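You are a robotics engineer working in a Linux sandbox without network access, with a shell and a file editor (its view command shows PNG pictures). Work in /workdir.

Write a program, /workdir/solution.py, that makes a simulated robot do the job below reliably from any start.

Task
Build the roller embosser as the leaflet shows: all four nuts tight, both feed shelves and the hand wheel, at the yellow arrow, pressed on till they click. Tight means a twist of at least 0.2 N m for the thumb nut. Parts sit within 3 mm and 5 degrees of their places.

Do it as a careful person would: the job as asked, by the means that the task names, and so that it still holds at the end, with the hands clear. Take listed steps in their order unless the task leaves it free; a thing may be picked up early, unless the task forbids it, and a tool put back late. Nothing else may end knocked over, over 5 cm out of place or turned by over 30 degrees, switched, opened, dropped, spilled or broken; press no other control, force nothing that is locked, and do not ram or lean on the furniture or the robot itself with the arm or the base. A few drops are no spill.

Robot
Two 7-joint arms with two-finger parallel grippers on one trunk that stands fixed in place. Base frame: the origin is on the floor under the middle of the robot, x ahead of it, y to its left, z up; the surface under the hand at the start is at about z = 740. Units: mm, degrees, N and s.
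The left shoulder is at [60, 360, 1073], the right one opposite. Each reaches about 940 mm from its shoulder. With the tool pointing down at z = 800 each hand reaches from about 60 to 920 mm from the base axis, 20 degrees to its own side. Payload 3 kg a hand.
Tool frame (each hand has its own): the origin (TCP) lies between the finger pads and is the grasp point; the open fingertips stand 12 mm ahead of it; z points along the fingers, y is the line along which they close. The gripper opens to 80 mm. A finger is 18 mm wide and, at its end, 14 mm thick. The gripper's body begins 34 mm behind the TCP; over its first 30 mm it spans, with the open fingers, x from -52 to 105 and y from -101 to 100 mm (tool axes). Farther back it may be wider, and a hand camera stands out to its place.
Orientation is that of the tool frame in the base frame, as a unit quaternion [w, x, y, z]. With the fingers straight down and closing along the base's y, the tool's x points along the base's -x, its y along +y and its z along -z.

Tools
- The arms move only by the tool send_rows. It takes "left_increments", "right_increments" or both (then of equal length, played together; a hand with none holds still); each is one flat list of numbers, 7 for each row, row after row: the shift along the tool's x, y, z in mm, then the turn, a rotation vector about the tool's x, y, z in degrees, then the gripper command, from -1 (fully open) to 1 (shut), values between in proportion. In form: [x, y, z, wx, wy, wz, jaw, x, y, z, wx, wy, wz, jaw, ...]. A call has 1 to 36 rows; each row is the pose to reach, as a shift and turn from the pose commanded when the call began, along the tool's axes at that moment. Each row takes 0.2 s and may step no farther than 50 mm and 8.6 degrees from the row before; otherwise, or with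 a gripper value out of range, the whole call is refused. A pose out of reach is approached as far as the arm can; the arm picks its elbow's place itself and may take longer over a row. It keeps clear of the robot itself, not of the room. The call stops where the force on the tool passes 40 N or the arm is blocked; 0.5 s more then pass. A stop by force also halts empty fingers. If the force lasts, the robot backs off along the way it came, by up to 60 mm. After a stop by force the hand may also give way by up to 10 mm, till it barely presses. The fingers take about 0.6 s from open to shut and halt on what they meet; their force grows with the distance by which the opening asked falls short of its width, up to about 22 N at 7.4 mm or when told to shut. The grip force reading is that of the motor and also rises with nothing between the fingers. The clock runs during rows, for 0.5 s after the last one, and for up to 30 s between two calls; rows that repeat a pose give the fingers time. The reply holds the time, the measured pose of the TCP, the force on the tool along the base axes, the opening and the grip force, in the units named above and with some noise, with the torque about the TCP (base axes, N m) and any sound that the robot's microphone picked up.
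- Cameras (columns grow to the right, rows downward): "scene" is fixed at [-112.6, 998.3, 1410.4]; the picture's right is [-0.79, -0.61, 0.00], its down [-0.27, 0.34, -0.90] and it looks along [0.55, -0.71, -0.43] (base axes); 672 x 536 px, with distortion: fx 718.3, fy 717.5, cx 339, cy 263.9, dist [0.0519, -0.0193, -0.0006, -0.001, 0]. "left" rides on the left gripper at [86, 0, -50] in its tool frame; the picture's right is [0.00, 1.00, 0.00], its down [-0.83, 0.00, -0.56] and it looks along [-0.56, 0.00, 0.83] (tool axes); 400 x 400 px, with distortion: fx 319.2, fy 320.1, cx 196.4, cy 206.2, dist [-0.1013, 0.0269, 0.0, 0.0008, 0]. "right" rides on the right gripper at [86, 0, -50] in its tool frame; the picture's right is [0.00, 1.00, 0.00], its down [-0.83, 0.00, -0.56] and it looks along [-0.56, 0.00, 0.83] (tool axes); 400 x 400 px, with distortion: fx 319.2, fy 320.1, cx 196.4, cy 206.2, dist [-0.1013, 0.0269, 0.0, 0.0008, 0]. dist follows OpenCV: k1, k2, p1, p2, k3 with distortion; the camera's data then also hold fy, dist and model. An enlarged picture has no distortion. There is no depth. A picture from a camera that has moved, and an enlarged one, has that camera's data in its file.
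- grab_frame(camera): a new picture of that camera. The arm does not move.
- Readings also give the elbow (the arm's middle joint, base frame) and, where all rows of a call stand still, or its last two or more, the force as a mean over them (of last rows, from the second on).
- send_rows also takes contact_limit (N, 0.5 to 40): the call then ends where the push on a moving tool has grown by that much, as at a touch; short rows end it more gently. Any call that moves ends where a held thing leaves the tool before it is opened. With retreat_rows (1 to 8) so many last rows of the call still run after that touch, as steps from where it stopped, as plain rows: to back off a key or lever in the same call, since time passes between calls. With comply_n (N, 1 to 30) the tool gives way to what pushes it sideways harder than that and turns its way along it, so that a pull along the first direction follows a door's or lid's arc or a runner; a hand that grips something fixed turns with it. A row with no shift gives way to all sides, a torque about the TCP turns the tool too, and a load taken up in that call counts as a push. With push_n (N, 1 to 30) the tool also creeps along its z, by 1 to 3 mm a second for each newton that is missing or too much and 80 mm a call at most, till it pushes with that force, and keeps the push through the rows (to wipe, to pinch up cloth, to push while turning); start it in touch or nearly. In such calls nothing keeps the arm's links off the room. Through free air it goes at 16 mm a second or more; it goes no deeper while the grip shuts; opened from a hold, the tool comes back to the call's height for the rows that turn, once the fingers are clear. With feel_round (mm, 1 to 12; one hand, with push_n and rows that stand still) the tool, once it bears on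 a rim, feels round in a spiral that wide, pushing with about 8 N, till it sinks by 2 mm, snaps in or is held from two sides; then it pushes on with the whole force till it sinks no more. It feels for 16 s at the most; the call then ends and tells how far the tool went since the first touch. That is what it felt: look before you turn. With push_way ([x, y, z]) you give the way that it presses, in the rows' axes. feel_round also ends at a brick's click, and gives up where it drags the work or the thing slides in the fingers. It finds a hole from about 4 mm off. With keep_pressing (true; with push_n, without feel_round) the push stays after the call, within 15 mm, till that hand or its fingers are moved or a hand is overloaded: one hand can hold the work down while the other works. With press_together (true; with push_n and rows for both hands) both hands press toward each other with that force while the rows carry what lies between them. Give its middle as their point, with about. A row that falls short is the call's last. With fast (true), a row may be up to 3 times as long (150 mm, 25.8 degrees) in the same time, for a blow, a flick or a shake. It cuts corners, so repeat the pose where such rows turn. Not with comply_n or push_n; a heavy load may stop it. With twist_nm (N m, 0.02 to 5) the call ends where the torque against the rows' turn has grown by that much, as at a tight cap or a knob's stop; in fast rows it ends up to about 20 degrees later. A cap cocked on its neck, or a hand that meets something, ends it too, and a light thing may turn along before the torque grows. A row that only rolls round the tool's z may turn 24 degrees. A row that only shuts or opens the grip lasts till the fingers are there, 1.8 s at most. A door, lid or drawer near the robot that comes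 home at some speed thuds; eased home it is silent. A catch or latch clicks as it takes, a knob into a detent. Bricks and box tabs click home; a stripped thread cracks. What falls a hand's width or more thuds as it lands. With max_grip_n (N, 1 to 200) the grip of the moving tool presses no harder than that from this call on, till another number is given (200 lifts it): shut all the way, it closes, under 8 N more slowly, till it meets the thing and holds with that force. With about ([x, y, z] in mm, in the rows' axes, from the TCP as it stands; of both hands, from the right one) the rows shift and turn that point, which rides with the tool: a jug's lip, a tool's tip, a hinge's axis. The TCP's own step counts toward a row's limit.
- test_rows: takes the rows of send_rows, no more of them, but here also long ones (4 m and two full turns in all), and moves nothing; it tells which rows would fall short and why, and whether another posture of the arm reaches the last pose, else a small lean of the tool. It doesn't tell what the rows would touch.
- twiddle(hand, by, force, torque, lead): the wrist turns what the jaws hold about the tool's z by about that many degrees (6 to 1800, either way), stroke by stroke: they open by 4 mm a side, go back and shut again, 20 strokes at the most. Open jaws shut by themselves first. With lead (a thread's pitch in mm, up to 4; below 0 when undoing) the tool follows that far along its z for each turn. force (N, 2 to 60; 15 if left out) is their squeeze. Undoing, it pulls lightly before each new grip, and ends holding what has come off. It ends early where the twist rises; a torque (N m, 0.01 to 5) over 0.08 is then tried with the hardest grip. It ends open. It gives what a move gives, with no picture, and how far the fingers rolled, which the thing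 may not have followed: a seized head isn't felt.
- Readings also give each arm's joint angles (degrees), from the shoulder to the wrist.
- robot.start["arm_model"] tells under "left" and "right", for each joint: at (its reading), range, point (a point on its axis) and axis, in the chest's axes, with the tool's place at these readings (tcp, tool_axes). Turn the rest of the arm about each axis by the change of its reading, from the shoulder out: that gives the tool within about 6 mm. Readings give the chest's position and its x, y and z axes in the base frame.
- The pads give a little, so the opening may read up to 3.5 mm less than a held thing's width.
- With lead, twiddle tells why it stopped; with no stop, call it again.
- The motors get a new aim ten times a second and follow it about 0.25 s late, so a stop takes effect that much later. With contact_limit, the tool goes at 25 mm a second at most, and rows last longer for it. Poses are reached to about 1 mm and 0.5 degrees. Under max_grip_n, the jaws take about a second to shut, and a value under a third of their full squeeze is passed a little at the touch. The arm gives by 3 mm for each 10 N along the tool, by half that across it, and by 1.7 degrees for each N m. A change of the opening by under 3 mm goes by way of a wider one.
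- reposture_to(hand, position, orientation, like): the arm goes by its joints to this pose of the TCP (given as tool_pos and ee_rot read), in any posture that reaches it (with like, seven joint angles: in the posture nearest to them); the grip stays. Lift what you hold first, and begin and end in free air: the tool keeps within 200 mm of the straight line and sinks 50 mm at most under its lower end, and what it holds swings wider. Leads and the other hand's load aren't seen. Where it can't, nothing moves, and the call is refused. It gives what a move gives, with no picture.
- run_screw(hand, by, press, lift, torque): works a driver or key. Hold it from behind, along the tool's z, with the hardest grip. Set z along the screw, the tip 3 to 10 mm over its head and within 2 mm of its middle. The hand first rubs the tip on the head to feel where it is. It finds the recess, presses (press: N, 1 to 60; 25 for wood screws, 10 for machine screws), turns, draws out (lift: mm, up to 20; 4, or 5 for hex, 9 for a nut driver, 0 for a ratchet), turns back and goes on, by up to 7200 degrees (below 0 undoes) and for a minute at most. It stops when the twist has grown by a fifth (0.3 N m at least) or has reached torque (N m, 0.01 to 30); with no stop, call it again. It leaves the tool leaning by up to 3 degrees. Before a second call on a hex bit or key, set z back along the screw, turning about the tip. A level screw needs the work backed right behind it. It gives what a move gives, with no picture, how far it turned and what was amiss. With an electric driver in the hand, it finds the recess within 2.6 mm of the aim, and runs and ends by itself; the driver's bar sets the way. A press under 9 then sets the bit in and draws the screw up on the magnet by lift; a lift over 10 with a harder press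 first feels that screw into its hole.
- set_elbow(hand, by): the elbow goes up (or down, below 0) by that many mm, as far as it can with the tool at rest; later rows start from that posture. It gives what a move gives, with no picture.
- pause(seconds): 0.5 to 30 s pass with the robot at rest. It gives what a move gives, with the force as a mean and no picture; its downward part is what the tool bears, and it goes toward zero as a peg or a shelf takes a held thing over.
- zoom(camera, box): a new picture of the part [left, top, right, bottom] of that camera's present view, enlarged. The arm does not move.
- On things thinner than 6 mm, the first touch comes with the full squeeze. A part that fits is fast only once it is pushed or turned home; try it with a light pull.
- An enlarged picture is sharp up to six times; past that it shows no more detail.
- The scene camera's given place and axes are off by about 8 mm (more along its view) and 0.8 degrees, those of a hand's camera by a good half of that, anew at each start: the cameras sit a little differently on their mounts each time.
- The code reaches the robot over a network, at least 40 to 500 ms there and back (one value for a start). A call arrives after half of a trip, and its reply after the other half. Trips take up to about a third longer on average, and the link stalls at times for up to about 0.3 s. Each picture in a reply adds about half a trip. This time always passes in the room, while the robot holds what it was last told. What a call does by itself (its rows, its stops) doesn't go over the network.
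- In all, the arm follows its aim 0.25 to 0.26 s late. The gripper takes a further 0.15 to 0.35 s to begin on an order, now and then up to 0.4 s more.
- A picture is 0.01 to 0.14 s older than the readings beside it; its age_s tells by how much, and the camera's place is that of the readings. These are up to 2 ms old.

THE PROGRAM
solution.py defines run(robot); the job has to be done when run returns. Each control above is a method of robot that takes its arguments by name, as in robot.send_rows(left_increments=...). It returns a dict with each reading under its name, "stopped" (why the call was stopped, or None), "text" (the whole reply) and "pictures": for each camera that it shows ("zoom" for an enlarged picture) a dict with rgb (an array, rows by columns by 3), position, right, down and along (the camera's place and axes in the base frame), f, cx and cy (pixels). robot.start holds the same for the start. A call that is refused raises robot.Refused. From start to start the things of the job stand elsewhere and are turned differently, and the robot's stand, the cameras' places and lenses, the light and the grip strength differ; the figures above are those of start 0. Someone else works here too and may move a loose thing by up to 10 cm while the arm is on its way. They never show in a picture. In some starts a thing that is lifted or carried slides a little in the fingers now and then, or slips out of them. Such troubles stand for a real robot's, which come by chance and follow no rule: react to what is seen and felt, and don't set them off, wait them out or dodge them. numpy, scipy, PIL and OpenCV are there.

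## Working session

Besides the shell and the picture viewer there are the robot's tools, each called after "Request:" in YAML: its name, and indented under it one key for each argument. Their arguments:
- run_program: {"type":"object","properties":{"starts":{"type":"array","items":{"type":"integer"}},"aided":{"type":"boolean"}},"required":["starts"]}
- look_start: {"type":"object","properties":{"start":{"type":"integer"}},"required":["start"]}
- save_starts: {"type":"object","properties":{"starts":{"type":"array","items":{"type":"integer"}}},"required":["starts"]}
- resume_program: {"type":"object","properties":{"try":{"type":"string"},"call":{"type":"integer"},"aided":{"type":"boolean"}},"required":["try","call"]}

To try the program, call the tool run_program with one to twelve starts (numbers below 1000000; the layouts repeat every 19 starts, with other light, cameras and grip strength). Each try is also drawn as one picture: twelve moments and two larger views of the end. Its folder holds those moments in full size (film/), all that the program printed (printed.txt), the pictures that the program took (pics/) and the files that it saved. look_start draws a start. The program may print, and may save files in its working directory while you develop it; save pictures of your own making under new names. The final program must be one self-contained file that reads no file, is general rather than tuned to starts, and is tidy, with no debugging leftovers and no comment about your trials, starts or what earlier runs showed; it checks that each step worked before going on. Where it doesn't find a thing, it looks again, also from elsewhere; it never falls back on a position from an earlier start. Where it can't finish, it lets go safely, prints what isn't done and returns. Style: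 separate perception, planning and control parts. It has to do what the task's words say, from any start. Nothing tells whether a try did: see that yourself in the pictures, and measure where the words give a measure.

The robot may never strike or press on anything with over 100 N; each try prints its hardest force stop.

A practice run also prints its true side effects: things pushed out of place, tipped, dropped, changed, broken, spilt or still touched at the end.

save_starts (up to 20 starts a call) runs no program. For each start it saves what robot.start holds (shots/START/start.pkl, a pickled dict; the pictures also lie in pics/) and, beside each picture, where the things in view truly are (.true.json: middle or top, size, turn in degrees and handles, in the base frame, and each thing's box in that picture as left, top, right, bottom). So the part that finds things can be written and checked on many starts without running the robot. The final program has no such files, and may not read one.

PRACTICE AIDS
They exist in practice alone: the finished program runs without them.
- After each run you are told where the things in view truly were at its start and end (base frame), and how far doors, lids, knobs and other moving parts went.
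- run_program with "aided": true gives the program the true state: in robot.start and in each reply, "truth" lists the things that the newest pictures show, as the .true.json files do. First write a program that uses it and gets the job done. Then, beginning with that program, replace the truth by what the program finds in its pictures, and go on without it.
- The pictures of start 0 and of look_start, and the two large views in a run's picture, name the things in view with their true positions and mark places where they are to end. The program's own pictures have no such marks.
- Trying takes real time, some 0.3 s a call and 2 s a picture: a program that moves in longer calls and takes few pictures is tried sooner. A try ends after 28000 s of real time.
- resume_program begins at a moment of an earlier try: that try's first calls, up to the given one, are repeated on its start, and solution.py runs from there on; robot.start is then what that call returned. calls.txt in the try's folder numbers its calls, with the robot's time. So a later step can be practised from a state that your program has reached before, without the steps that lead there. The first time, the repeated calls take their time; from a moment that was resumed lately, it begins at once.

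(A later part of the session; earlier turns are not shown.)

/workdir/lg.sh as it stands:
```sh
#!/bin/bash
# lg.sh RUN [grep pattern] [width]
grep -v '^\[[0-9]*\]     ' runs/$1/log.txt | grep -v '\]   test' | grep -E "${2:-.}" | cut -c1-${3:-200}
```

```bash
cd /workdir && cat exp/audit2.py exp/nutx.py exp/short.py; cat src/e_planning.py
```

```text
_build0 = Builder.build
def _audit(self):
    _build0(self)
    print("BUILT; audit")
    for n, seat in enumerate(SEATS["nut"]):
        self.hands.park(); self.lookout.base_in_doubt = True; self.lookout.check_base()
        for reach, tool in nut_grips(self.hands.reaches, self.scene.base @ pose(seat), self.scene.things()):
            arm = self.hands.of(reach); way = self.hands.passable(arm, tool, descend=True)
            if way is not None: break
        arm.opening = 42.0; arm.arrive(*way); arm.arrive(tool, stride=6, contact_limit=8)
        def yaw():
            tr = self.robot.grab_frame(camera=arm.side)["truth"]
            m = [t for t in tr if "nut" in t["name"] and np.linalg.norm(np.array(t["centre"]) - tool[:3, 3]) < 25]; b = [t for t in tr if "embosser" in t["name"]]
            return (int(m[0]["yaw"]) if m else None, int(b[0]["yaw"]) if b else None)
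        def tw(by, tq, force=20):
            arm.grip(42); arm.arrive(tool)
            r = self.robot.twiddle(hand=arm.side, by=by, force=force, torque=tq, lead=2 if by > 0 else -1.25); arm._read(r); arm.aim, arm.opening = arm.tool, max(arm.width, 39.0)
            log("X", n, "tw", by, tq, force, yaw(), (r["stopped"] or "")[:90], re.findall(r"rolled: \S+", r["text"]))
        def still(): return self.robot.send_rows(**arm._rows([arm.aim] * 2))[arm.side + "_torque"][2]
        def rows(tq):
            arm.grip(42); arm.arrive(tool @ pose(R=turn(EZ, -20))); arm.grip(0); a = arm.aim
            arm._send([a @ pose(R=turn(EZ, 2.5 * k)) for k in range(1, 19)], twist_nm=tq); g, s = gap(a, arm.tool)[1], arm.stopped
            t = still(); arm.grip(42); log("X", n, "rows", tq, yaw(), round(g), t, (s or "")[:70])
        def static(steps):
            arm.grip(42); arm.arrive(tool @ pose(R=turn(EZ, -25)))
            zero = np.mean([still() for _ in range(3)]); arm.grip(0); out = []
            for k in range(steps):
                arm.go(arm.aim @ pose(R=turn(EZ, 2))); out.append((round(float(still() - zero), 2), yaw()[0]))
                if len(out) > 4 and out[-1][1] == out[-4][1] and max(o[0] for o in out[-4:]) > 0.33: break
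            g = self.robot.send_rows(**arm._rows([arm.aim]))[arm.side + "_grip_force"]
            log("X", n, "static", out, arm.width, g); arm.grip(42); log("X", n, "open", yaw())
        log("X", n, "start", yaw())
        try:
            if n == 0: tw(120, 0.3); tw(120, 0.35); tw(120, 0.45); static(17)
            if n == 1: tw(120, 0.45, 40); tw(120, 0.45, 40); static(17)
            if n == 2: rows(0.4); rows(0.5); tw(120, 0.45)
            if n == 3: tw(-25, 1.0, 40); static(28)
        except Setback as e: log("X", n, e)
        arm.grip(42); arm.arrive(aloft(raised(arm.aim, 20)), within=3)
    self.hands.park()
Builder.build = _audit
NUT_TORQUE, LEAST_NUT_TORQUE = 0.09, 0.05
def _build(self):
    self.hands.park()
    self.persist("finding the kit", self.lookout.get_bearings)
    self.persist("nut", self.fit_next, "nut")
    self.hands.park()
    seat = pose(min(SEATS["nut"], key=lambda p: np.linalg.norm(p - self.scene.fitted[0][1][:3, 3])))
    for reach, tool in nut_grips(self.hands.reaches, self.scene.base @ seat, self.scene.things()):
        arm = self.hands.of(reach); way = self.hands.passable(arm, tool, descend=True)
        if way is not None: break
    arm.opening = 42.0; arm.arrive(*way); arm.arrive(tool, stride=6, contact_limit=8)
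    def yaw():
        tr = self.robot.grab_frame(camera=arm.side)["truth"]
        n = [t for t in tr if "nut" in t["name"] and t["centre"][2] > 840]; b = [t for t in tr if "embosser" in t["name"]]
        return (n[0]["yaw"] if n else None, b and (b[0]["yaw"], b[0]["centre"][:2]))
    def tw(by, tq, force=20):
        arm.grip(42); arm.arrive(tool)
        r = self.robot.twiddle(hand=arm.side, by=by, force=force, torque=tq, lead=2 if by > 0 else -1.25); arm._read(r); arm.aim, arm.opening = arm.tool, max(arm.width, 39.0)
        log("X tw", by, tq, force, yaw(), (r["stopped"] or "")[:90], re.findall(r"rolled: \S+|strokes: \S+", r["text"]))
    def still(): return self.robot.send_rows(**arm._rows([arm.aim] * 2))[arm.side + "_torque"][2]
    log("X start", yaw())
    for tq in (0.09, 0.12, 0.15, 0.2, 0.25, 0.25, 0.25, 0.3, 0.3): tw(120, tq)
    for tq, f in ((0.25, 20), (0.25, 20), (0.25, 10), (0.3, 20)):
        tw(-60, 1.0, 40); tw(240, tq, f)
    tw(-60, 1.0, 40); tw(240, 0.09)
    arm.grip(42); arm.arrive(tool @ pose(R=turn(EZ, -25)))
    zero = np.mean([still() for _ in range(4)])
    arm.grip(0); out = []
    for k in range(36):
        arm.go(arm.aim @ pose(R=turn(EZ, 1.5))); out.append((round(float(np.mean([still(), still()]) - zero), 2), yaw()[0]))
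    log("X static", [(float(a), b) for a, b in out], arm.width)
    arm.grip(42); log("X open", yaw()); arm.arrive(aloft(raised(arm.aim, 20)), within=3)
    self.hands.park()
Builder.build = _build
def _build(self):
    self.hands.park()
    self.persist("finding the kit", self.lookout.get_bearings)
    for kind in ("black", "black", "grey", "white", "white", "pink", "wheel"):
        self.persist(NAMES[kind], self.fit_next, kind)
    self.hands.park()
Builder.build = _build
ATTEMPTS = 3
from d_finding import *  # module

# ======================================================================
# Planning: reach, clearance, viewpoints, grasps and places to set down
# ======================================================================

DOWN = np.diag([-1.0, 1.0, -1.0])
SKYLINE = TABLE_Z + 125
STANDOFF = 45.0
POKE_GAP = 8.0
NUT_GRIP = 7.0


def facing(yaw, tilt=0.0):
    """The tool pointing down, turned by yaw, its camera lowered by tilt."""
    return turn(EZ, yaw) @ turn(EY, tilt) @ DOWN


def raised(T, rise):
    return shifted(T, rise * EZ)


def backed(tool, distance):
    return shifted(tool, -distance * tool[:3, 2])


class Reach:
    """The measures of one arm, for judging tool poses and for the ways between them."""

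    UPPER_ARM, FOREARM, WRIST_OFFSET, WRIST_TO_TCP = 326.6, 392.8, 88.0, 207.0
    FOLDED = 212.0

    def __init__(self, sign):
        self.sign, self.shoulder = sign, np.array([60.0, 360.0 * sign, 1073.0])

    def posture(self, tools):
        """With the elbow up: shoulder-to-wrist distance, and the wrist's twist, bend and roll."""
        x, z = tools[..., :3, 0], tools[..., :3, 2]
        flange = tools[..., :3, 3] - self.WRIST_TO_TCP * z - self.shoulder
        radial = unit(flange * (1, 1, 0))
        out = unit(radial - z * dot(radial, z)[..., None])
        for _ in range(3):
            wrist = flange - self.WRIST_OFFSET * out
            span = np.linalg.norm(wrist, axis=-1)
            spread = (self.FOREARM ** 2 + span ** 2 - self.UPPER_ARM ** 2) / (2 * self.FOREARM * span)
            slope = (np.arcsin(wrist[..., 2] / span) - np.arccos(spread.clip(-1, 1)) - 0.21)[..., None]
            forearm = unit(wrist * (1, 1, 0)) * np.cos(slope) + EZ * np.sin(slope)
            out = unit(forearm - z * dot(forearm, z)[..., None])
            out = out * np.where(dot(out, radial) < 0, -1, 1)[..., None]
        twist = angle(np.cross(out, z), np.cross(EZ, radial))
        bend = np.degrees(np.arctan2(dot(forearm, out), dot(forearm, z)))
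        roll = self.sign * np.degrees(np.arctan2(dot(np.cross(out, x), z), -dot(out, x)))
        return span, twist, bend, (roll + 225) % 360 - 225

    def strain(self, tools):
        """How awkward tool poses are for the arm; infinite where it can't take them."""
        span, twist, bend, roll = self.posture(tools)
        cost = (np.maximum(span - 640, 0) / 35) ** 2 + (np.maximum(320 - span, 0) / 45) ** 2
        cost = cost + (np.maximum(self.FOLDED + 25 - span, 0) / 6) ** 2
        cost = cost + (twist / 60) ** 2 + (np.maximum(25 - bend, 0) / 25) ** 2
        cost = cost + (np.abs(roll + 45) / 130) ** 4 + (np.maximum(np.abs(roll + 45) - 135, 0) / 12) ** 2
        possible = (span < 712) & (span > 170) & (bend > -22) & (np.abs(roll + 45) < 157)
        return np.where(possible & (self.sign * tools[..., 1, 3] > -380), cost, np.inf)

    def chart(self, tool, roll=None):
        """Position, lean and yaw of a pose; the yaw is counted the way the wrist can turn."""
        lean = swing(-EZ, tool[:3, 2])
        yaw = heading(-lean.T @ tool[:3, 0])
        near = heading(tool[:3, 3] - self.shoulder) + self.sign * (self.posture(tool)[3] if roll is None else roll)
        return np.r_[tool[:3, 3], rotvec(lean), near + wrapped(yaw - near)]

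    def steps(self, poses, stride, degrees=8.2, roll=None):
        """The way through a list of poses in steps of limited size. It begins
        at the first of them, where the wrist's roll may be known."""
        way, a = [], self.chart(poses[0], roll)
        for goal in map(self.chart, poses[1:]):
            d = goal - a
            if abs(wrapped(d[6])) < 40 and np.linalg.norm(d[:2]) < 80:
                d[6] = wrapped(d[6])
            n = int(np.ceil(max(np.linalg.norm(d[:3]) / stride, (np.linalg.norm(d[3:6]) + abs(d[6])) / degrees, 1e-3)))
            for v in a + np.outer(np.arange(1, n + 1) / n, d):
                way.append(pose(v[:3], Rotation.from_rotvec(v[3:6], degrees=True).as_matrix() @ facing(v[6])))
            a = a + d
        return way


def clearance(shape, place, things, card_margin=14.0):
    """Room to spare between a shape and the table and things; below zero it comes too near."""
    points = apply(place, shape.cloud)
    room = points[:, 2].min() - TABLE_Z - 1.2
    low, high = points.min(0) - 25, points.max(0) + 25
    for thing in things:
        theirs = apply(thing.place, thing.shape.cloud)
        if (theirs.min(0) < high).all() and (theirs.max(0) > low).all():
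            near = min(thing.shape.distance(apply(inverse(thing.place), points)),
                       shape.distance(apply(inverse(place), theirs)))
            room = min(room, near - {"leaflet": card_margin, "board": 1.2}.get(thing.kind, 2.0))
    return room


def hand_clear(tools, opening, things):
    return all(clearance(hand_shape(round(opening)), tool, things) > 0 for tool in tools)


def lowest(shape, places):
    """The height of a shape's lowest corner, for one pose or many."""
    corners = np.vstack([s.corners for s in shape.solids])
    return (places[..., 2, :3] @ corners.T).min(-1) + places[..., 2, 3]


def aloft(tool, load=None):
    """The pose lifted, if need be, till the hand and its load pass over the machine."""
    bottom = lowest(hand_shape(80), tool)
    if load is not None:
        bottom = min(bottom, lowest(SHAPES[load[0]], tool @ load[1]))
    return raised(tool, max(0.0, SKYLINE + 14 - bottom))


def route(reach, start, goal, things, load=None):
    """Poses that lead up from the start and across to above the goal, or None.
    A load is the kind of a held part and its pose in the tool frame."""
    a, b = aloft(start, load), aloft(goal, load)
    middle = reach.steps([a, b], 20)
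    middle = middle[len(middle) // 2]
    tall = [t for t in things if t.top() > SKYLINE + 4]
    least = min(reach.FOLDED + 8, reach.posture(a)[0], reach.posture(b)[0]) - 8
    for detour in (None, (0, 0, 50), (-90, 0, 30), (90, 0, 30), (-180, 0, 60), (170, 0, 60)):
        way = [a, b] if detour is None else [a, aloft(shifted(middle, detour), load), b]
        samples = reach.steps(way, 30, 15)[:-1]
        bodies = [(hand_shape(80), T) for T in samples] + [(SHAPES[load[0]], T @ load[1]) for T in samples if load]
        if all(lowest(s, T) > SKYLINE + 4 and clearance(s, T, tall, card_margin=8) > 0 for s, T in bodies):
            if all(least < reach.posture(T)[0] < 716 for T in samples):
                return way
    return None


def viewpoint(target, distance, yaw, tilt):
    R = facing(yaw, tilt)
    return pose(target - R @ (MOUNT[:3, 3] + distance * MOUNT[:3, 2]), R)


def viewpoints(reach, target, distance, tilt, yaw, things):
    """Tool poses from which the camera sees a target freely, as (cost, pose), the best first."""
    if yaw is None:
        yaw = heading(target - reach.shoulder) - 20 * reach.sign
    options = []
    for more, turned, lean in itertools.product((0, 40, 90), range(-180, 180, 20), (0, -15, 12, -30)):
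        tool = viewpoint(target, distance + more, yaw + turned, tilt + lean)
        options.append((float(reach.strain(tool)) + more / 40 + abs(turned) / 50 + abs(lean) / 12, tool))
    blinds = [s for s in solids_of(t for t in things if np.linalg.norm(t.middle - target) > 15)
              if s.distance(target) > 5 and s.radius > 20]
    for cost, tool in sorted((o for o in options if o[0] < np.inf), key=lambda o: o[0]):
        eye = (tool @ MOUNT)[:3, 3]
        if lowest(hand_shape(80), tool) > SKYLINE + 8 and hand_clear([tool], 80, things):
            if not any(s.hides(eye, target[None], skin=-4)[0] for s in blinds):
                yield cost, tool


def spread_views(reach, target, distance, tilt, yaw, things):
    """Viewpoints of a target whose lines of sight differ well from each other."""
    lines = []
    for _, tool in viewpoints(reach, target, distance, tilt, yaw, things):
        line = (tool @ MOUNT)[:3, 2]
        if all(angle(line, other) > 32 for other in lines):
            lines.append(line)
            yield tool


# Ways to grip: the part's axis that the fingers close along, the width there, the points
# gripped, and how far short of them the TCP stays. Parts are fitted with the first grip.
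def along(axis, places, centre=ORIGIN):
    return [centre + np.asarray(axis) * p for p in places]


GRIPS = {
    "black": [(EX, 20, along(EY, (0, 14, -14), 6 * EZ), (4,)), (EY, 74, [ORIGIN], (5, 9, 13)),
              (EZ, 36, along(EY, (15, -15)), (5,))],
    "white": [(EX, 20, along(EY, (0, 14, -14), 3 * EZ), (4,)), (EY, 74, [ORIGIN], (5, 9, 13)),
              (EZ, 30, along(EY, (15, -15)), (5,))],
    "red": [(EX, 20, along(EY, (0, 14, -14)), (8.3, 10.5)), (EY, 74, [ORIGIN], (8.3, 10.5, 13)),
            (EZ, 12, [ORIGIN], (5, 9))],
    "grey": [(EY, 30, along(EX, (0, 15, -15, 40, -40)), (1, 5))],
    "pink": [(EY, 30, along(EX, (0, 15, -15, 40, -40)), (1, 5))],
    "shelf": [(EX, 6, along(EY, (15, -15, 0), np.array((46, 0, 27))), (8,)),
              (EX, 6, [(46, 8, 0), (46, -8, 0), (46, 0, -20), (46, 8, -20), (46, -8, -20)], (0, 5)),
              (EZ, 3, along(EY, (12, -12), 19.4 * EZ), (0,)), (EY, 50, along(EX, (0, 30), 19.4 * EZ), (5,))],
    "bridge": [(EY, 14, along(EX, (0, 18, -18), 14 * EZ), (6,)), (EZ, 8, along(EY, (22, -22)), (0,)),
               (EY, 74, [ORIGIN], (7,))],
    "nut": [(EY, 25.5, [2 * EZ], (5, 8, 12)), (EZ, 16, [ORIGIN], (4, 11)),
            *((turn(EX, askew) @ EY, 29, [ORIGIN], (6, 12)) for askew in (22, -22, 55, -55))],
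    "wheel": [(EY, 54, [ORIGIN], (0, 6, 9)), (EX, 18, [ORIGIN], (8,))],
}
# How far the tool may lean from the vertical when a part is fitted, and how far it had best.
FITTING_LEANS = {"black": (21, 0), "white": (21, 0), "red": (21, 0), "grey": (26, 0), "pink": (26, 0),
                 "shelf": (11, 0), "bridge": (16, 0), "nut": (26, 0), "wheel": (46, 25)}
# How high over its seat a part is lined up, and from how high it may slide home by itself.
HOVER = {"black": 118, "white": 82, "red": 52, "grey": 36, "pink": 36, "shelf": 42, "bridge": 40, "nut": 30}
SLIDE = {"black": 84, "white": 48, "red": 18, "bridge": 6}


class Grasps:
    """All the ways to hold one kind of part, as tool poses in the part's frame."""

    def __init__(self, kind):
        self.kind = kind
        rows = []
        for n, (axis, width, points, shorts) in enumerate(GRIPS[kind]):
            for (i, point), (j, short) in itertools.product(enumerate(points), enumerate(shorts)):
                for z, y in itertools.product(ring(ORIGIN, axis, 1, 72), (axis, -axis)):
                    tool = pose(point - short * z, np.column_stack([np.cross(y, z), y, z]))
                    end_in_view = kind not in ("grey", "pink") or point @ tool[:3, 0] > -1
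                    cost = 0.8 * n + 0.4 * min(i, 3) + 0.6 * j + (width > 70)
                    rows.append((tool, width, n == 0 and end_in_view, cost))
        self.tools, self.widths, self.usual, self.costs = map(np.array, zip(*rows))
        axis = EX if kind == "wheel" else EZ
        turns = {"pink": [0], "nut": range(0, 360, 15), "wheel": range(0, 360, 15)}.get(kind, [0, 180])
        self.symmetries = np.array([pose(R=turn(axis, a)) for a in turns])

    def leans(self, places):
        """How far the tool leans from the vertical, for each pose of the part and each grasp."""
        return np.degrees(np.arccos((-places[:, 2, :3] @ self.tools[:, :3, 2].T).clip(-1, 1)))

    @functools.cache
    def possible(self, n):
        """Whether the fingers, just short of shut, and the hand keep off the rest of the part."""
        hand, part = hand_shape(round(self.widths[n] + 4)), SHAPES[self.kind]
        return min(hand.distance(apply(inverse(self.tools[n]), part.cloud)),
                   part.distance(apply(self.tools[n], hand.cloud))) > 0.4


GRASPS = {kind: Grasps(kind) for kind in KIT}


class Transfer:
    """One arm takes a thing, whose pose counts as start, and brings it to the pose end."""

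    def __init__(self, reach, thing, start, end, grasp, width, opening):
        self.reach, self.thing, self.start, self.end = reach, thing, start, end
        self.grasp, self.width, self.opening = grasp, width, opening

    @property
    def load(self):
        return self.thing.kind, inverse(self.grasp)

    def way(self, tool, things):
        """All the poses that the tool passes from its present one on, or None."""
        take, leave = self.start @ self.grasp, self.end @ self.grasp
        before = backed(take, STANDOFF)
        there = route(self.reach, tool, before, things)
        onward = route(self.reach, take, leave, [t for t in things if t is not self.thing], self.load)
        return there and onward and [*there, before, take, *onward, leave]

    def resembles(self, other):
        distance, degrees = gap(self.start @ self.grasp, other.start @ other.grasp)
        return self.reach is other.reach and distance < 10 and degrees < 14

    def holds(self, width):
        """Whether shut fingers that are this far apart have the thing between them."""
        least = 12 if self.thing.kind == "nut" and self.width > 26 else self.width - 4.5
        return max(least, 0.8) < width < self.width + 2.5


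def lean_of(tools):
    return angle(tools[..., :3, 2], -EZ)


def opening_for(take, width, things, thing):
    """The widest opening with which the hand gets to a grasp and up again, or None."""
    way = [backed(take, d) for d in (0, 15, 30, STANDOFF)]
    way += [raised(T, rise) for T in (take, way[-1]) for rise in (20, 50, 90)]
    for opening in dict.fromkeys(min(80, width + more) for more in (18, 12, 8)):
        if hand_clear(way, opening, things) and clearance(hand_shape(round(opening)), take, [thing]) > -1.5:
            return opening
    return None


def effort(reach, tools):
    """The strain of tool poses and of those above them; infinite where the hand would meet the table."""
    high = tools.copy()
    high[:, 2, 3] = np.maximum(high[:, 2, 3], SKYLINE + 45)
    strain = np.maximum(reach.strain(tools), reach.strain(high))
    return np.where(lowest(hand_shape(40), tools) > TABLE_Z + 1.2, strain, np.inf)


def cheapest(reach, places, grasp, costs):
    """Those of a part's poses in which an arm holds it most easily by a grasp, as (cost, index)."""
    live = np.flatnonzero(np.isfinite(costs))
    totals = costs[live] + effort(reach, places[live] @ grasp)
    return [(totals[k], live[k]) for k in np.argsort(totals)[:12] if totals[k] < np.inf]


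def transfers(thing, ends, end_costs, reaches, things, fitting):
    """Ways to bring a thing to one of the poses in ends, the easiest first."""
    kind, grasps = thing.kind, GRASPS[thing.kind]
    starts = thing.place @ grasps.symmetries
    most, best = FITTING_LEANS[kind] if fitting else (56, 0)
    take_leans, leave_leans = grasps.leans(starts), grasps.leans(ends)
    take_costs = np.where(take_leans < 56, grasps.costs + (take_leans / 22) ** 2, np.inf)
    leave_costs = np.where((leave_leans < most) & (grasps.usual | (not fitting)),
                           end_costs[:, None] + ((leave_leans - best) / (8 if fitting else 22)) ** 2, np.inf)

    @functools.cache
    def opening(n, i):
        return opening_for(starts[i] @ grasps.tools[n], grasps.widths[n], things, Thing(kind, starts[i]))

    @functools.cache
    def can_leave(n, j):
        tool = raised(ends[j] @ grasps.tools[n], SLIDE.get(kind, 0) * fitting)
        way = [raised(tool, rise) for rise in (0, 15, 40, 80)]
        way += [backed(tool, d) for d in (15, STANDOFF)] if kind != "wheel" or not fitting else []
        return hand_clear(way, min(80, grasps.widths[n] + 9), things)

    # A grasp waits in the queue at its lowest possible cost till its poses are worth working out.
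    bounds = take_costs.min(0) + leave_costs.min(0)
    queue = sorted((bounds[n], n, arm, ()) for n in np.flatnonzero(bounds < np.inf) for arm in range(len(reaches)))
    while queue and opening.cache_info().misses + can_leave.cache_info().misses < 2500:
        _, n, arm, pair = heapq.heappop(queue)
        reach, grasp = reaches[arm], grasps.tools[n]
        if pair:
            if opening(n, pair[0]) and can_leave(n, pair[1]):
                yield Transfer(reach, thing, starts[pair[0]], ends[pair[1]], grasp, grasps.widths[n], opening(n, pair[0]))
        elif (firsts := cheapest(reach, starts, grasp, take_costs[:, n])) and grasps.possible(n):
            for (a, i), (b, j) in itertools.product(firsts, cheapest(reach, ends, grasp, leave_costs[:, n])):
                heapq.heappush(queue, (a + b, n, arm, (i, j)))


def fittings(scene, thing, reaches):
    """Ways to bring a thing straight to one of its free seats."""
    yaws = range(0, 360, 30) if thing.kind == "nut" else [0]
    ends = np.array([scene.base @ seat @ pose(R=turn(EZ, a)) for seat in scene.free_seats(thing.kind) for a in yaws])
    return transfers(thing, ends, np.zeros(len(ends)), reaches, scene.things(without=thing), fitting=True)


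def free_spots(scene, thing, radius):
    """Level places on the table or a board with room around them, as (cost, point)."""
    others = scene.things(without=thing)
    grid = np.mgrid[300:800:15, -450:480:15, TABLE_Z + 4:TABLE_Z + 5].reshape(3, -1).T.astype(float)
    grid = grid[(grid[:, :2] @ scene.outline[:, :2].T + scene.outline[:, 2]).max(1) < -radius - 15]
    room = np.full(len(grid), 130.0)
    for other in others + scene.cradles:
        local = np.abs(apply(inverse(other.place), grid))
        if other.kind == "board":
            outside = (local[:, :2] - (155, 125)).max(1)
            room[np.abs(outside) < radius + 8] = 0
            grid[outside < 0, 2] = TABLE_Z + BOARD_THICKNESS + 4
        else:
            cloud = apply(other.place, other.shape.cloud)
            apart = np.linalg.norm(grid[:, None, :2] - cloud[::4, :2], axis=2).min(1)
            apart[other.shape.solids[0].distance(apply(inverse(other.place), grid)) < 0] = 0
            room = np.minimum(room, apart - radius - 0.4 * min(cloud[:, 2].max() - TABLE_Z, 100))
    spots = []
    while len(spots) < 8 and room.max() > 8:
        i = room.argmax()
        spots.append((40 / (room[i] + 10), grid[i] - 4 * EZ))
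        room[np.linalg.norm(grid - grid[i], axis=1) < 70] = 0
    return spots


def resting_poses(scene, thing, up):
    """Poses, and their costs, in which a thing can be set down with one axis of its own upward."""
    shape, level = thing.shape, swing(up, EZ)
    radius = np.linalg.norm((shape.cloud @ level.T)[:, :2], axis=1).max()
    ends, costs = [], []
    for (cost, spot), yaw in itertools.product(free_spots(scene, thing, radius), range(0, 360, 30)):
        for axis, askew in [(EX, 0)] + list(itertools.product((EX, EY), (7, -7, 14, -14))):
            end = pose(spot, turn(EZ, yaw) @ turn(axis, askew) @ level)
            ends.append(raised(end, spot[2] - lowest(shape, end)))
            costs.append(cost + abs(askew) / 4)
    return np.array(ends).reshape(-1, 4, 4), np.array(costs)


def stagings(scene, thing, reaches, righting=True):
    """Ways to set a thing down elsewhere: the usual way up if that can be done, else
    a quarter turn nearer to that, else as it lies but with more room around it."""
    usual = RESTS[thing.kind][0][0]
    steady = [up for up, _ in RESTS[thing.kind] if np.abs(up).max() == 1]
    steady += [-up for up in steady if abs(up[2]) == 0 and thing.kind not in ("nut", "wheel")]
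    present = min(steady, key=lambda up: angle(up, thing.place[2, :3]))
    ups = [present]
    if righting:
        nearer = [up for up in steady if 1 < angle(up, usual) < angle(thing.place[2, :3], usual) - 45]
        ups = [usual] + nearer[:2] + ([present] if angle(present, usual) > 1 else [])
    for up in ups:
        ends, costs = resting_poses(scene, thing, up)
        if len(ends):
            costs += np.linalg.norm(ends[:, :2, 3] - scene.base[:2, 3], axis=1) / 400
            yield from itertools.islice(transfers(thing, ends, costs, reaches, scene.things(without=thing), False), 12)


def refuge(scene, plan):
    """Where to leave a held part that can't be fitted: where it came from, if it stood
    firmly there, else the handiest free spot."""
    if plan.start[2, 2] > 0.98 and not scene.lies_on_machine(plan.thing):
        return plan.start
    ends, costs = resting_poses(scene, plan.thing, RESTS[plan.thing.kind][0][0])
    options = cheapest(plan.reach, ends, plan.grasp, costs + (lean_of(ends @ plan.grasp) / 22) ** 2)
    free = (ends[j] for _, j in options if hand_clear([ends[j] @ plan.grasp], plan.opening, scene.things()))
    return next(free, plan.start)


def blockers(scene, thing, reaches):
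    """The neighbours whose removal may let the fingers get at a thing, the surest first."""
    def helps(gone):
        rest = copy.copy(scene)
        rest.loose = [t for t in scene.loose if t not in gone]
        return next(itertools.chain(fittings(rest, thing, reaches), stagings(rest, thing, reaches)), None) is not None

    near = scene.neighbours(thing, 140)
    if helps(near):
        yield from (other for other in near if helps([other]))
        yield from near


def release_height(kind, seated, opening, things):
    """How far above its seated pose the tool has to let go of a part, lest the hand meet the machine."""
    most = SLIDE.get(kind, 0)
    return next((rise for rise in range(0, most, 2) if hand_clear([raised(seated, rise - 3)], opening, things)), most)


def easiest(reaches, tools, usable):
    """Pairs of an arm and one of the tool poses that it can take, the easiest first."""
    options = [(float(max(reach.strain(T), reach.strain(aloft(T)))) + n / 200, reach, T)
               for reach in reaches for n, T in enumerate(tools)]
    for cost, reach, tool in sorted(options, key=lambda o: o[0]):
        if cost < np.inf and usable(tool):
            yield reach, tool


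def nut_grips(reaches, place, things):
    tools = [pose(place[:3, 3] + NUT_GRIP * EZ, facing(yaw)) for yaw in range(0, 360, 20)]
    return easiest(reaches, tools, lambda tool: hand_clear([tool], 40, things))


def roller_grips(reaches, place, things):
    tools = [pose(apply(place, (x, 0, 3)), facing(heading(place[:3, 0]) + yaw, tilt))
             for tilt, x, yaw in itertools.product((0, -15, 15), (0, 20, -20), (0, 180))]
    return easiest(reaches, tools, lambda tool: hand_clear([raised(tool, rise) for rise in (0, 25, 50)], 42, things))


def pokes(reaches, point, way, things):
    """Tool poses in which the shut fingertips stand just short of a point, to press it along a direction."""
    tip = box((-9.5, 9.5), (-14, 14), (11, 12)).corners
    tools = []
    for lean, yaw in [(0, a) for a in range(0, 360, 10)] if way[2] < -0.5 else itertools.product((25, 35), (0, 180)):
        R = turn(np.cross(way, EZ), lean) @ facing(heading(way) + yaw) if lean else facing(yaw)
        depth = tip @ R.T @ way
        tools.append(pose(point - POKE_GAP * way - R @ tip[depth > depth.max() - 0.3].mean(0), R))

    def usable(tool):
        ahead = POKE_GAP + 2 if way[2] < -0.5 else 3
        return hand_clear([tool, shifted(tool, ahead * way), raised(tool, 25), raised(tool, 50)], 0, things)

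    return easiest(reaches, tools, usable)
```

```bash
cd /workdir && ls runs | tail -20; for r in 023_start20 023_start23 023_start26; do echo == $r; ./lg.sh $r '\] X' 420; done
```

```text
020_start29
020_start30
020_start31
020_start32
020_start33
021_start25
021_start30
021_start33
022_start34
022_start35
022_start36
023_start20
023_start22
023_start23
023_start24
023_start26
023_start27
023_start32
023_start35
023_start37
== 023_start20
[2391] X 0 start (66, -89)
[2413] X 0 tw 120 0.3 20 (63, -89) the twist at the wrist rose to the torque asked for ['rolled: 94.0']
[2438] X 0 tw 120 0.35 20 (62, -89)  ['rolled: 120.0']
[2456] X 0 tw 120 0.45 20 (61, -89)  ['rolled: 120.0']
[2491] X 0 static [(-0.01, 61), (0.1, 60), (0.15, 58), (0.25, 57), (0.17, 57), (0.3, 56), (0.21, 56), (0.07, 55), (0.39, 55), (0.21, 55), (0.08, 55)] 25.3 30.6
[2493] X 0 open (55, -89)
[2539] X 1 start (-119, -89)
[2559] X 1 tw 120 0.45 40 (-130, -89)  ['rolled: 120.0']
[2578] X 1 tw 120 0.45 40 (-130, -89) the twist at the wrist rose to the torque asked for ['rolled: 1.0']
[2621] X 1 static [(0.31, -130), (0.26, -131), (0.14, -131), (0.29, -131), (0.16, -131), (0.07, -131), (0.04, -131), (0.02, -131), (0.04, -131), (0.07, -131), (-0.07, -131), (-0.03, -131), (-0.01, -131), (-0.02, -131), (-0.13, -131), (-0.05, -131), (0.09, -131)] 23.6 31.3
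[2622] X 1 open (-131, -89)
[2664] X 2 start (-136, -89)
[2673] X 2 rows 0.4 (-137, -89) 15 -0.19 stopped in row 8 (right hand): the torque grew by the amount asked; th
[2683] X 2 rows 0.5 (-140, -89) 19 -0.12 stopped in row 9 (right hand): the torque grew by the amount asked; th
[2696] X 2 tw 120 0.45 20 (-141, -89)  ['rolled: 120.0']
[2743] X 3 start (31, -89)
[2751] X 3 tw -25 1.0 40 (56, -90)  ['rolled: -25.0']
[2816] X 3 static [(-0.0, 59), (-0.02, 57), (-0.01, 55), (0.01, 53), (0.01, 51), (0.06, 49), (0.02, 47), (0.01, 46), (0.09, 44), (0.04, 42), (0.12, 40), (0.07, 38), (0.03, 36), (0.2, 35), (0.12, 33), (0.12, 31), (0.27, 30), (0.28, 28), (0.27, 26), (0.33, 24), (0.25, 23), (0.25, 22), (0.34, 22), (0.4, 21), (0.12, 21), (0.16, 20), (0.22, 20), (0.32, 20)] 25.2 30.5
[2818] X 3 open (20, -90)
== 023_start23
[2401] X 0 start (-56, -90)
[2415] X 0 tw 120 0.3 20 (-60, -90)  ['rolled: 120.0']
[2436] X 0 tw 120 0.35 20 (-61, -90)  ['rolled: 120.0']
[2454] X 0 tw 120 0.45 20 (-62, -90)  ['rolled: 120.0']
[2510] X 0 static [(0.11, -62), (-0.03, -62), (-0.06, -62), (-0.0, -62), (-0.03, -62), (-0.08, -61), (0.11, -62), (0.12, -62), (0.15, -63), (0.23, -65), (0.16, -65), (0.23, -65), (0.12, -66), (0.25, -66), (0.14, -66), (0.19, -66), (0.07, -66)] 25.4 23.1
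[2512] X 0 open (-66, -91)
[2562] X 1 start (54, -91)
[2581] X 1 tw 120 0.45 40 (48, -90) the twist at the wrist rose to the torque asked for ['rolled: 55.0']
[2603] X 1 tw 120 0.45 40 (47, -91)  ['rolled: 120.0']
[2656] X 1 static [(0.18, 47), (0.23, 46), (0.14, 46), (0.06, 46), (0.05, 46), (0.09, 46), (0.06, 46), (0.01, 46), (-0.06, 46), (-0.02, 46), (0.05, 46), (0.07, 46), (-0.01, 46), (-0.08, 46), (-0.01, 46), (-0.15, 46), (-0.05, 46)] 24.4 23.1
[2658] X 1 open (46, -91)
[2703] X 2 start (-45, -91)
[2716] X 2 rows 0.4 (-47, -91) 15 -0.16 stopped in row 8 (right hand): the torque grew by the amount asked; th
[2729] X 2 rows 0.5 (-48, -91) 45 -0.18 
[2742] X 2 tw 120 0.45 20 (-49, -91)  ['rolled: 120.0']
[2792] X 3 start (-119, -91)
[2802] X 3 tw -25 1.0 40 (-118, -91)  ['rolled: -25.0']
[2883] X 3 static [(0.25, -119), (0.13, -120), (0.32, -122), (0.38, -124), (0.25, -124), (0.31, -125), (0.08, -125), (0.21, -125), (0.26, -126), (0.22, -126), (0.26, -126), (0.19, -126), (0.19, -126), (0.14, -126), (0.18, -126), (0.02, -126), (-0.03, -126), (-0.04, -126), (-0.05, -126), (-0.09, -126), (-0.07, -126), (-0.14, -126), (0.02, -126), (0.0, -126), (-0.09, -126), (0.02, -126), (0.17, -126), (0.33, -126)] 23.
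[2885] X 3 open (-126, -91)
== 023_start26
[2373] X 0 start (163, -81)
[2386] X 0 tw 120 0.3 20 (160, -81)  ['rolled: 120.0']
[2402] X 0 tw 120 0.35 20 (156, -82)  ['rolled: 120.0']
[2418] X 0 tw 120 0.45 20 (155, -82)  ['rolled: 120.0']
[2473] X 0 static [(0.05, 155), (0.05, 155), (0.02, 155), (0.03, 155), (0.08, 155), (-0.05, 155), (-0.04, 155), (-0.04, 155), (-0.05, 155), (-0.15, 156), (0.19, 155), (0.19, 155), (0.29, 153), (0.16, 153), (0.26, 153), (0.14, 152), (0.29, 152)] 24.9 23.5
[2475] X 0 open (152, -82)
[2520] X 1 start (-127, -82)
[2540] X 1 tw 120 0.45 40 (-135, -82) the twist at the wrist rose to the torque asked for ['rolled: 66.0']
[2554] X 1 tw 120 0.45 40 (-136, -82)  ['rolled: 120.0']
[2610] X 1 static [(0.07, -136), (-0.16, -136), (-0.12, -136), (-0.04, -136), (-0.16, -135), (-0.03, -135), (0.08, -136), (0.26, -136), (0.17, -137), (0.3, -137), (0.27, -137), (0.11, -137), (0.14, -138), (0.04, -138), (0.03, -138), (0.21, -138), (0.12, -138)] 25.6 23.6
[2612] X 1 open (-138, -82)
[2658] X 2 start (0, -82)
[2668] X 2 rows 0.4 (-2, -82) 15 -0.13 stopped in row 8 (right hand): the torque grew by the amount asked; th
[2679] X 2 rows 0.5 (-5, -82) 18 -0.12 stopped in row 9 (right hand): the torque grew by the amount asked; th
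[2692] X 2 tw 120 0.45 20 (-6, -82)  ['rolled: 120.0']
[2736] X 3 start (157, -82)
[2745] X 3 tw -25 1.0 40 (158, -82)  ['rolled: -25.0']
[2825] X 3 static [(0.14, 156), (0.15, 155), (0.19, 155), (0.13, 154), (0.11, 154), (0.17, 154), (0.2, 153), (0.17, 153), (0.1, 153), (0.08, 153), (0.06, 153), (0.15, 153), (0.07, 153), (-0.04, 153), (0.04, 153), (-0.06, 153), (-0.09, 153), (-0.02, 153), (-0.12, 153), (-0.1, 153), (-0.05, 154), (0.04, 153), (0.16, 153), (0.2, 152), (0.13, 152), (0.13, 151), (0.12, 151), (0.12, 151)] 24.5 24.0
[2827] X 3 open (151, -82)
```

```bash
cd /workdir && for r in runs/022_*; do echo == $r; ./lg.sh ${r#runs/} '\] X' 620; done | head -50
```

```text
== runs/022_start34
[460] X start (86.0, (-177.0, [556.0, -75.0]))
[476] X tw 120 0.09 20 (81.0, (-177.0, [556.0, -75.0])) the twist at the wrist rose to the torque asked for ['rolled: 0.0', 'strokes: 2']
[493] X tw 120 0.12 20 (81.0, (-177.0, [556.0, -75.0])) the twist at the wrist rose to the torque asked for ['rolled: 1.0', 'strokes: 2']
[510] X tw 120 0.15 20 (80.0, (-177.0, [556.0, -75.0])) the twist at the wrist rose to the torque asked for ['rolled: 2.0', 'strokes: 2']
[527] X tw 120 0.2 20 (75.0, (-177.0, [556.0, -75.0])) the twist at the wrist rose to the torque asked for ['rolled: 2.0', 'strokes: 2']
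[546] X tw 120 0.25 20 (71.0, (-177.0, [556.0, -75.0])) the twist at the wrist rose to the torque asked for ['rolled: 11.0', 'strokes: 2']
[563] X tw 120 0.25 20 (71.0, (-177.0, [556.0, -75.0])) the twist at the wrist rose to the torque asked for ['rolled: 11.0', 'strokes: 2']
[579] X tw 120 0.25 20 (71.0, (-177.0, [556.0, -75.0])) the twist at the wrist rose to the torque asked for ['rolled: 11.0', 'strokes: 2']
[598] X tw 120 0.3 20 (71.0, (-177.0, [556.0, -75.0])) the twist at the wrist rose to the torque asked for ['rolled: 63.0', 'strokes: 2']
[624] X tw 120 0.3 20 (71.0, (-177.0, [556.0, -75.0]))  ['rolled: 120.0', 'strokes: 3']
[638] X tw -60 1.0 40 (131.0, (-177.0, [556.0, -75.0]))  ['rolled: -60.0', 'strokes: 1']
[659] X tw 240 0.25 20 (73.0, (-177.0, [556.0, -75.0])) the twist at the wrist rose to the torque asked for ['rolled: 56.0', 'strokes: 2']
[668] X tw -60 1.0 40 (134.0, (-177.0, [556.0, -76.0]))  ['rolled: -60.0', 'strokes: 1']
[690] X tw 240 0.25 20 (73.0, (-177.0, [556.0, -76.0])) the twist at the wrist rose to the torque asked for ['rolled: 56.0', 'strokes: 2']
[700] X tw -60 1.0 40 (133.0, (-177.0, [556.0, -76.0]))  ['rolled: -60.0', 'strokes: 1']
[727] X tw 240 0.25 10 (79.0, (-178.0, [555.0, -75.0]))  ['rolled: 240.0', 'strokes: 3']
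[738] X tw -60 1.0 40 (141.0, (-177.0, [555.0, -76.0]))  ['rolled: -60.0', 'strokes: 1']
[772] X tw 240 0.3 20 (71.0, (-177.0, [554.0, -75.0])) the twist at the wrist rose to the torque asked for ['rolled: 207.0', 'strokes: 4']
[783] X tw -60 1.0 40 (131.0, (-177.0, [555.0, -75.0]))  ['rolled: -60.0', 'strokes: 1']
[805] X tw 240 0.09 20 (88.0, (-177.0, [555.0, -76.0])) the twist at the wrist rose to the torque asked for ['rolled: 46.0', 'strokes: 2']
[918] X static [(0.14, 87.0), (0.17, 86.0), (0.15, 85.0), (0.17, 85.0), (0.13, 85.0), (0.06, 85.0), (0.1, 85.0), (0.04, 85.0), (-0.01, 85.0), (-0.04, 85.0), (-0.05, 85.0), (-0.14, 85.0), (-0.18, 86.0), (0.04, 86.0), (0.17, 85.0), (0.2, 84.0), (0.2, 82.0), (0.2, 81.0), (0.21, 80.0), (0.24, 78.0), (0.23, 77.0), (0.26, 76.0), (0.22, 74.0), (0.28, 73.0), (0.27, 71.0), (0.49, 71.0), (0.65, 71.0), (0.62, 71.0), (0.54, 71.0), (0.52, 71.0), (0.46, 71.0), (0.48, 71.0), (0.43, 71.0), (0.4, 71.0), (0.38, 71.0), (0.32, 71.0)] 25.1
[920] X open (71.0, (-177.0, [555.0, -76.0]))
== runs/022_start35
[436] X start (-130.0, (104.0, [558.0, -51.0]))
[451] X tw 120 0.09 20 (-133.0, (104.0, [558.0, -51.0])) the twist at the wrist rose to the torque asked for ['rolled: 0.0', 'strokes: 2']
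[467] X tw 120 0.12 20 (-133.0, (104.0, [558.0, -51.0])) the twist at the wrist rose to the torque asked for ['rolled: 1.0', 'strokes: 2']
[484] X tw 120 0.15 20 (-138.0, (104.0, [558.0, -50.0])) the twist at the wrist rose to the torque asked for ['rolled: 32.0', 'strokes: 2']
[496] X tw 120 0.2 20 (-145.0, (104.0, [558.0, -50.0]))  ['rolled: 120.0', 'strokes: 2']
[519] X tw 120 0.25 20 (-145.0, (104.0, [557.0, -50.0]))  ['rolled: 120.0', 'strokes: 3']
[541] X tw 120 0.25 20 (-145.0, (104.0, [557.0, -50.0]))  ['rolled: 120.0', 'strokes: 3']
[564] X tw 120 0.25 20 (-145.0, (104.0, [557.0, -49.0]))  ['rolled: 120.0', 'strokes: 3']
[587] X tw 120 0.3 20 (-146.0, (104.0, [557.0, -49.0]))  ['rolled: 120.0', 'strokes: 3']
[610] X tw 120 0.3 20 (-146.0, (103.0, [557.0, -49.0]))  ['rolled: 120.0', 'strokes: 3']
[623] X tw -60 1.0 40 (-83.0, (103.0, [557.0, -49.0]))  ['rolled: -60.0', 'strokes: 1']
[664] X tw 240 0.25 20 (-146.0, (103.0, [557.0, -48.0])) the twist at the wrist rose to the torque asked for ['rolled: 190.0', 'strokes: 5']
[675] X tw -60 1.0 40 (-84.0, (103.0, [557.0, -48.0]))  ['rolled: -60.0', 'strokes: 1']
[708] X tw 240 0.25 20 (-146.0, (103.0, [557.0, -48.0])) the twist at the wrist rose to the torque asked for ['rolled: 222.0', 'strokes: 4']
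[719] X tw -60 1.0 40 (-83.0, (103.0, [557.0, -48.0]))  ['rolled: -60.0', 'strokes: 1']
[745] X tw 240 0.25 10 (-134.0, (103.0, [557.0, -47.0]))  ['rolled: 240.0', 'strokes: 3']
[756] X tw -60 1.0 40 (-82.0, (103.0, [557.0, -47.0]))  ['rolled: -60.0', 'strokes: 1']
[781] X tw 240 0.3 20 (-146.0, (103.0, [557.0, -46.0]))  ['rolled: 240.0', 'strokes: 3']
[792] X tw -60 1.0 40 (-83.0, (103.0, [557.0, -46.0]))  ['rolled: -60.0', 'strokes: 1']
[811] X tw 240 0.09 20 (-130.0, (103.0, [557.0, -46.0])) the twist at the wrist rose to the torque asked for ['rolled: 42.0', 'strokes: 2']
[921] X static [(0.01, -130.0), (-0.02, -130.0), (-0.04, -130.0), (-0.05, -130.0), (-0.17, -130.0), (-0.11, -130.0), (-0.01, -130.0), (0.12, -130.0), (0.16, -131.0), (0.21, -132.0), (0.17, -134.0), (0.2, -135.0), (0.23, -136.0), (0.23, -137.0), (0.19, -138.0), (0.29, -140.0), (0.29, -141.0), (0.26, -142.0), (0.26, -144.0), (0.23, -145.0), (0.33, -146.0), (0.35, -146.0), (0.33, -146.0), (0.3, -146.0), (0.35, -146.0), (0.31, -147.0), (0.3, -147.0), (0.27, -147.0), (0.32, -147.0), (0.26, -147.0), (0.24, -147.0), (0.21, -148.0), (0.15, -148.0), (0.2, -148.0), (0.21, -148.0), (0.0, -151.0)] 18.7
[923] X open (-151.0, (97.0, [564.0, -39.0]))
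== runs/022_start36
[537] X start (-165.0, (98.0, [559.0, -40.0]))
[554] X tw 120 0.09 20 (-158.0, (98.0, [559.0, -40.0])) the twist at the wrist rose to the torque asked for ['rolled: 1.0', 'strokes: 2']
[574] X tw 120 0.12 20 (-161.0, (98.0, [559.0, -40.0])) the twist at the wrist rose to the torque asked for ['rolled: 17.0', 'strokes: 2']
```

```bash
cd /workdir && for r in 022_start34 022_start35 022_start36; do echo == $r; ./lg.sh $r 'HELD|SEAT|X start|X open' 220; done; ./lg.sh 022_start36 '\] X tw' 100;  for r in 023_start20 023_start23; do echo == $r; ./lg.sh $r 'HELD nut|SEAT nut|X . start|X . open' 200; done
```

```text
== 022_start34
[219] HELD nut 28 0.8 [-0.4, 0.2, -0.3][0.0, 0.6, -0.0] [476.8, -54.8, 881.8] y93.4 t0.2 TRUE[477.0, -53.0, 882.0] y72.0 t1
[438] SEAT nut [29] 0.54 [1.4, -0.5, -1.0][1.5, -1.5, 0.0] [473.2, -54.0, 851.0] y93.0 t2.1 TRUE[475.0, -53.0, 852.0] y86.0 t0
[460] X start (86.0, (-177.0, [556.0, -75.0]))
[920] X open (71.0, (-177.0, [555.0, -76.0]))
== 022_start35
[209] HELD nut 28 0.65 [-0.5, -0.5, -0.5][-0.1, -0.2, -0.0] [564.1, 31.1, 882.2] y103.3 t0.2 TRUE[565.0, 31.0, 882.0] y-146.0 t3
[411] SEAT nut [29] 0.61 [0.8, 1.3, -1.2][0.6, -1.0, 0.0] [561.7, 34.2, 850.2] y103.7 t1.1 TRUE[564.0, 33.0, 852.0] y-130.0 t0
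[436] X start (-130.0, (104.0, [558.0, -51.0]))
[923] X open (-151.0, (97.0, [564.0, -39.0]))
== 022_start36
[268] HELD nut 28 0.71 [-0.5, 0.2, -0.5][0.0, -0.1, 0.0] [524.0, 32.9, 882.7] y97.9 t0.3 TRUE[524.0, 34.0, 883.0] y-180.0 t2
[508] SEAT nut [29] 0.62 [0.5, 1.6, -1.0][0.5, -1.7, -0.0] [520.1, 33.8, 850.9] y97.9 t1.8 TRUE[523.0, 35.0, 852.0] y-165.0 t0
[537] X start (-165.0, (98.0, [559.0, -40.0]))
[1080] X open (179.0, (91.0, [564.0, -32.0]))
[554] X tw 120 0.09 20 (-158.0, (98.0, [559.0, -40.0])) the twist at the wrist rose to the torque as
[574] X tw 120 0.12 20 (-161.0, (98.0, [559.0, -40.0])) the twist at the wrist rose to the torque as
[594] X tw 120 0.15 20 (-165.0, (98.0, [559.0, -40.0])) the twist at the wrist rose to the torque as
[614] X tw 120 0.2 20 (-172.0, (98.0, [559.0, -40.0])) the twist at the wrist rose to the torque ask
[636] X tw 120 0.25 20 (-180.0, (98.0, [560.0, -40.0])) the twist at the wrist rose to the torque as
[654] X tw 120 0.25 20 (-180.0, (98.0, [560.0, -40.0])) the twist at the wrist rose to the torque as
[672] X tw 120 0.25 20 (-180.0, (98.0, [560.0, -40.0])) the twist at the wrist rose to the torque as
[688] X tw 120 0.3 20 (180.0, (98.0, [559.0, -40.0]))  ['rolled: 120.0', 'strokes: 2']
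[707] X tw 120 0.3 20 (180.0, (98.0, [559.0, -40.0]))  ['rolled: 120.0', 'strokes: 2']
[722] X tw -60 1.0 40 (-127.0, (98.0, [559.0, -40.0]))  ['rolled: -60.0', 'strokes: 1']
[744] X tw 240 0.25 20 (179.0, (97.0, [558.0, -39.0])) the twist at the wrist rose to the torque ask
[758] X tw -60 1.0 40 (-127.0, (97.0, [558.0, -39.0]))  ['rolled: -60.0', 'strokes: 1']
[783] X tw 240 0.25 20 (179.0, (97.0, [558.0, -39.0])) the twist at the wrist rose to the torque ask
[797] X tw -60 1.0 40 (-127.0, (97.0, [559.0, -39.0]))  ['rolled: -60.0', 'strokes: 1']
[830] X tw 240 0.25 10 (179.0, (97.0, [558.0, -38.0])) the twist at the wrist rose to the torque ask
[844] X tw -60 1.0 40 (-127.0, (97.0, [559.0, -38.0]))  ['rolled: -60.0', 'strokes: 1']
[868] X tw 240 0.3 20 (178.0, (96.0, [560.0, -39.0])) the twist at the wrist rose to the torque aske
[881] X tw -60 1.0 40 (-127.0, (96.0, [559.0, -38.0]))  ['rolled: -60.0', 'strokes: 1']
[901] X tw 240 0.09 20 (-166.0, (96.0, [560.0, -39.0])) the twist at the wrist rose to the torque as
== 023_start20
[984] HELD nut 88 0.79 [-0.1, 0.4, -0.0][0.0, -0.1, -0.0] [513.3, -69.0, 881.7] y121.3 t0.4 TRUE[512.0, -68.0, 882.0] y-96.0 t1
[1198] SEAT nut [89] 0.63 [1.7, 0.1, -0.9][0.2, 0.2, 0.0] [513.1, -72.7, 850.9] y121.1 t0.3 TRUE[512.0, -71.0, 852.0] y-111.0 t0
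[1238] HELD nut 93 0.79 [-0.2, 0.9, -0.1][0.1, -0.2, 0.0] [565.1, -69.9, 881.9] y91.1 t0.2 TRUE[564.0, -68.0, 883.0] y90.0 t1
[1458] SEAT nut [94] 0.61 [0.8, -0.2, -0.3][-0.2, 1.2, 0.0] [565.5, -71.5, 851.5] y91.4 t1.2 TRUE[564.0, -71.0, 852.0] y69.0 t0
[1495] HELD nut 98 0.81 [-0.1, 0.8, 0.2][0.1, 0.0, 0.0] [510.6, 88.2, 882.0] y-88.7 t0.2 TRUE[510.0, 90.0, 883.0] y54.0 t1
[1710] SEAT nut [99] 0.71 [1.0, -0.8, -0.9][0.5, 0.1, 0.0] [508.1, 87.2, 851.0] y-88.3 t0.6 TRUE[507.0, 89.0, 852.0] y41.0 t0
[1748] HELD nut 103 0.78 [-0.3, 0.6, -0.6][0.1, -0.3, 0.0] [561.0, 89.7, 882.7] y91.6 t0.2 TRUE[560.0, 92.0, 883.0] y-117.0 t1
[1962] SEAT nut [104] 0.69 [1.3, -0.8, -1.1][-0.5, 1.1, 0.0] [560.4, 89.4, 850.8] y91.7 t1.2 TRUE[560.0, 91.0, 852.0] y-129.0 t0
[2068] SEAT nut [105] 0.65 [-0.7, 1.9, -1.7][-0.9, -0.9, 0.0] [565.9, -69.2, 850.2] y-88.8 t1.3 TRUE[563.0, -70.0, 852.0] y65.0 t0
[2106] SEAT nut [106] 0.67 [-0.8, 1.5, -1.4][-0.8, -0.5, 0.0] [513.6, -70.3, 850.4] y-89.1 t0.9 TRUE[511.0, -72.0, 852.0] y-119.0 t0
[2246] SEAT nut [107] 0.64 [-1.1, 1.6, -1.3][-0.4, 0.7, 0.0] [561.7, 92.2, 850.6] y-89.1 t0.8 TRUE[560.0, 92.0, 852.0] y-136.0 t0
[2284] SEAT nut [108] 0.62 [-1.3, 1.0, -1.1][-0.3, -1.0, 0.0] [509.6, 91.9, 850.7] y-88.8 t1.1 TRUE[508.0, 91.0, 852.0] y32.0 t0
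[2391] X 0 start (66, -89)
[2493] X 0 open (55, -89)
[2539] X 1 start (-119, -89)
[2622] X 1 open (-131, -89)
[2664] X 2 start (-136, -89)
[2743] X 3 start (31, -89)
[2818] X 3 open (20, -90)
== 023_start23
[1083] HELD nut 87 0.76 [-0.3, 0.4, -0.1][0.1, 0.3, -0.0] [466.1, -19.7, 882.6] y-90.0 t0.7 TRUE[466.0, -18.0, 883.0] y-96.0 t1
[1305] SEAT nut [88] 0.7 [2.0, 0.1, -2.2][1.2, -0.2, -0.0] [463.3, -21.0, 849.8] y-89.9 t1.2 TRUE[463.0, -18.0, 852.0] y-117.0 t0
[1353] HELD nut 92 0.76 [-0.3, 0.3, -0.1][0.1, 0.0, -0.0] [516.1, -179.3, 882.2] y-89.6 t0.3 TRUE[516.0, -178.0, 883.0] y-37.0 t2
[1568] SEAT nut [93] 0.64 [1.8, -1.2, -1.8][0.3, 0.5, 0.0] [514.1, -181.0, 849.9] y-90.1 t0.5 TRUE[515.0, -179.0, 852.0] y-49.0 t0
[1630] HELD nut 97 0.72 [-0.3, -0.3, -0.1][0.0, 0.4, -0.0] [515.6, -19.1, 883.1] y-90.0 t0.6 TRUE[515.0, -19.0, 883.0] y-22.0 t1
[1844] SEAT nut [98] 0.58 [-1.5, 0.6, -1.3][1.1, 1.8, -0.0] [516.1, -16.8, 850.8] y-90.0 t2.1 TRUE[515.0, -18.0, 852.0] y-43.0 t0
[1908] HELD nut 102 0.68 [-0.4, -0.3, 0.0][-0.0, 0.5, 0.0] [463.9, -178.4, 882.9] y60.0 t0.7 TRUE[463.0, -179.0, 883.0] y76.0 t1
[2122] SEAT nut [103] 0.64 [-1.1, 1.6, -1.8][0.4, 2.1, 0.0] [464.6, -176.7, 850.1] y59.7 t2.2 TRUE[462.0, -178.0, 852.0] y57.0 t0
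[2160] SEAT nut [104] 0.67 [-0.3, 1.6, -1.3][0.8, 0.7, -0.0] [516.1, -177.9, 850.8] y-90.3 t1.0 TRUE[514.0, -179.0, 852.0] y-57.0 t0
[2198] SEAT nut [105] 0.63 [-1.0, 1.8, -2.0][0.9, 1.9, -0.0] [464.5, -176.8, 850.0] y-90.4 t2.1 TRUE[462.0, -178.0, 852.0] y54.0 t0
[2250] SEAT nut [106] 0.55 [-1.5, -0.6, -1.2][-0.1, 2.0, 0.0] [514.4, -15.9, 851.0] y-89.8 t2.0 TRUE[514.0, -18.0, 852.0] y-45.0 t0
[2290] SEAT nut [107] 0.62 [-1.2, 1.1, -1.4][0.5, 1.5, -0.0] [463.8, -16.2, 850.7] y-90.0 t1.6 TRUE[462.0, -18.0, 852.0] y-119.0 t0
[2401] X 0 start (-56, -90)
[2512] X 0 open (-66, -91)
[2562] X 1 start (54, -91)
[2658] X 1 open (46, -91)
[2703] X 2 start (-45, -91)
[2792] X 3 start (-119, -91)
[2885] X 3 open (-126, -91)
```

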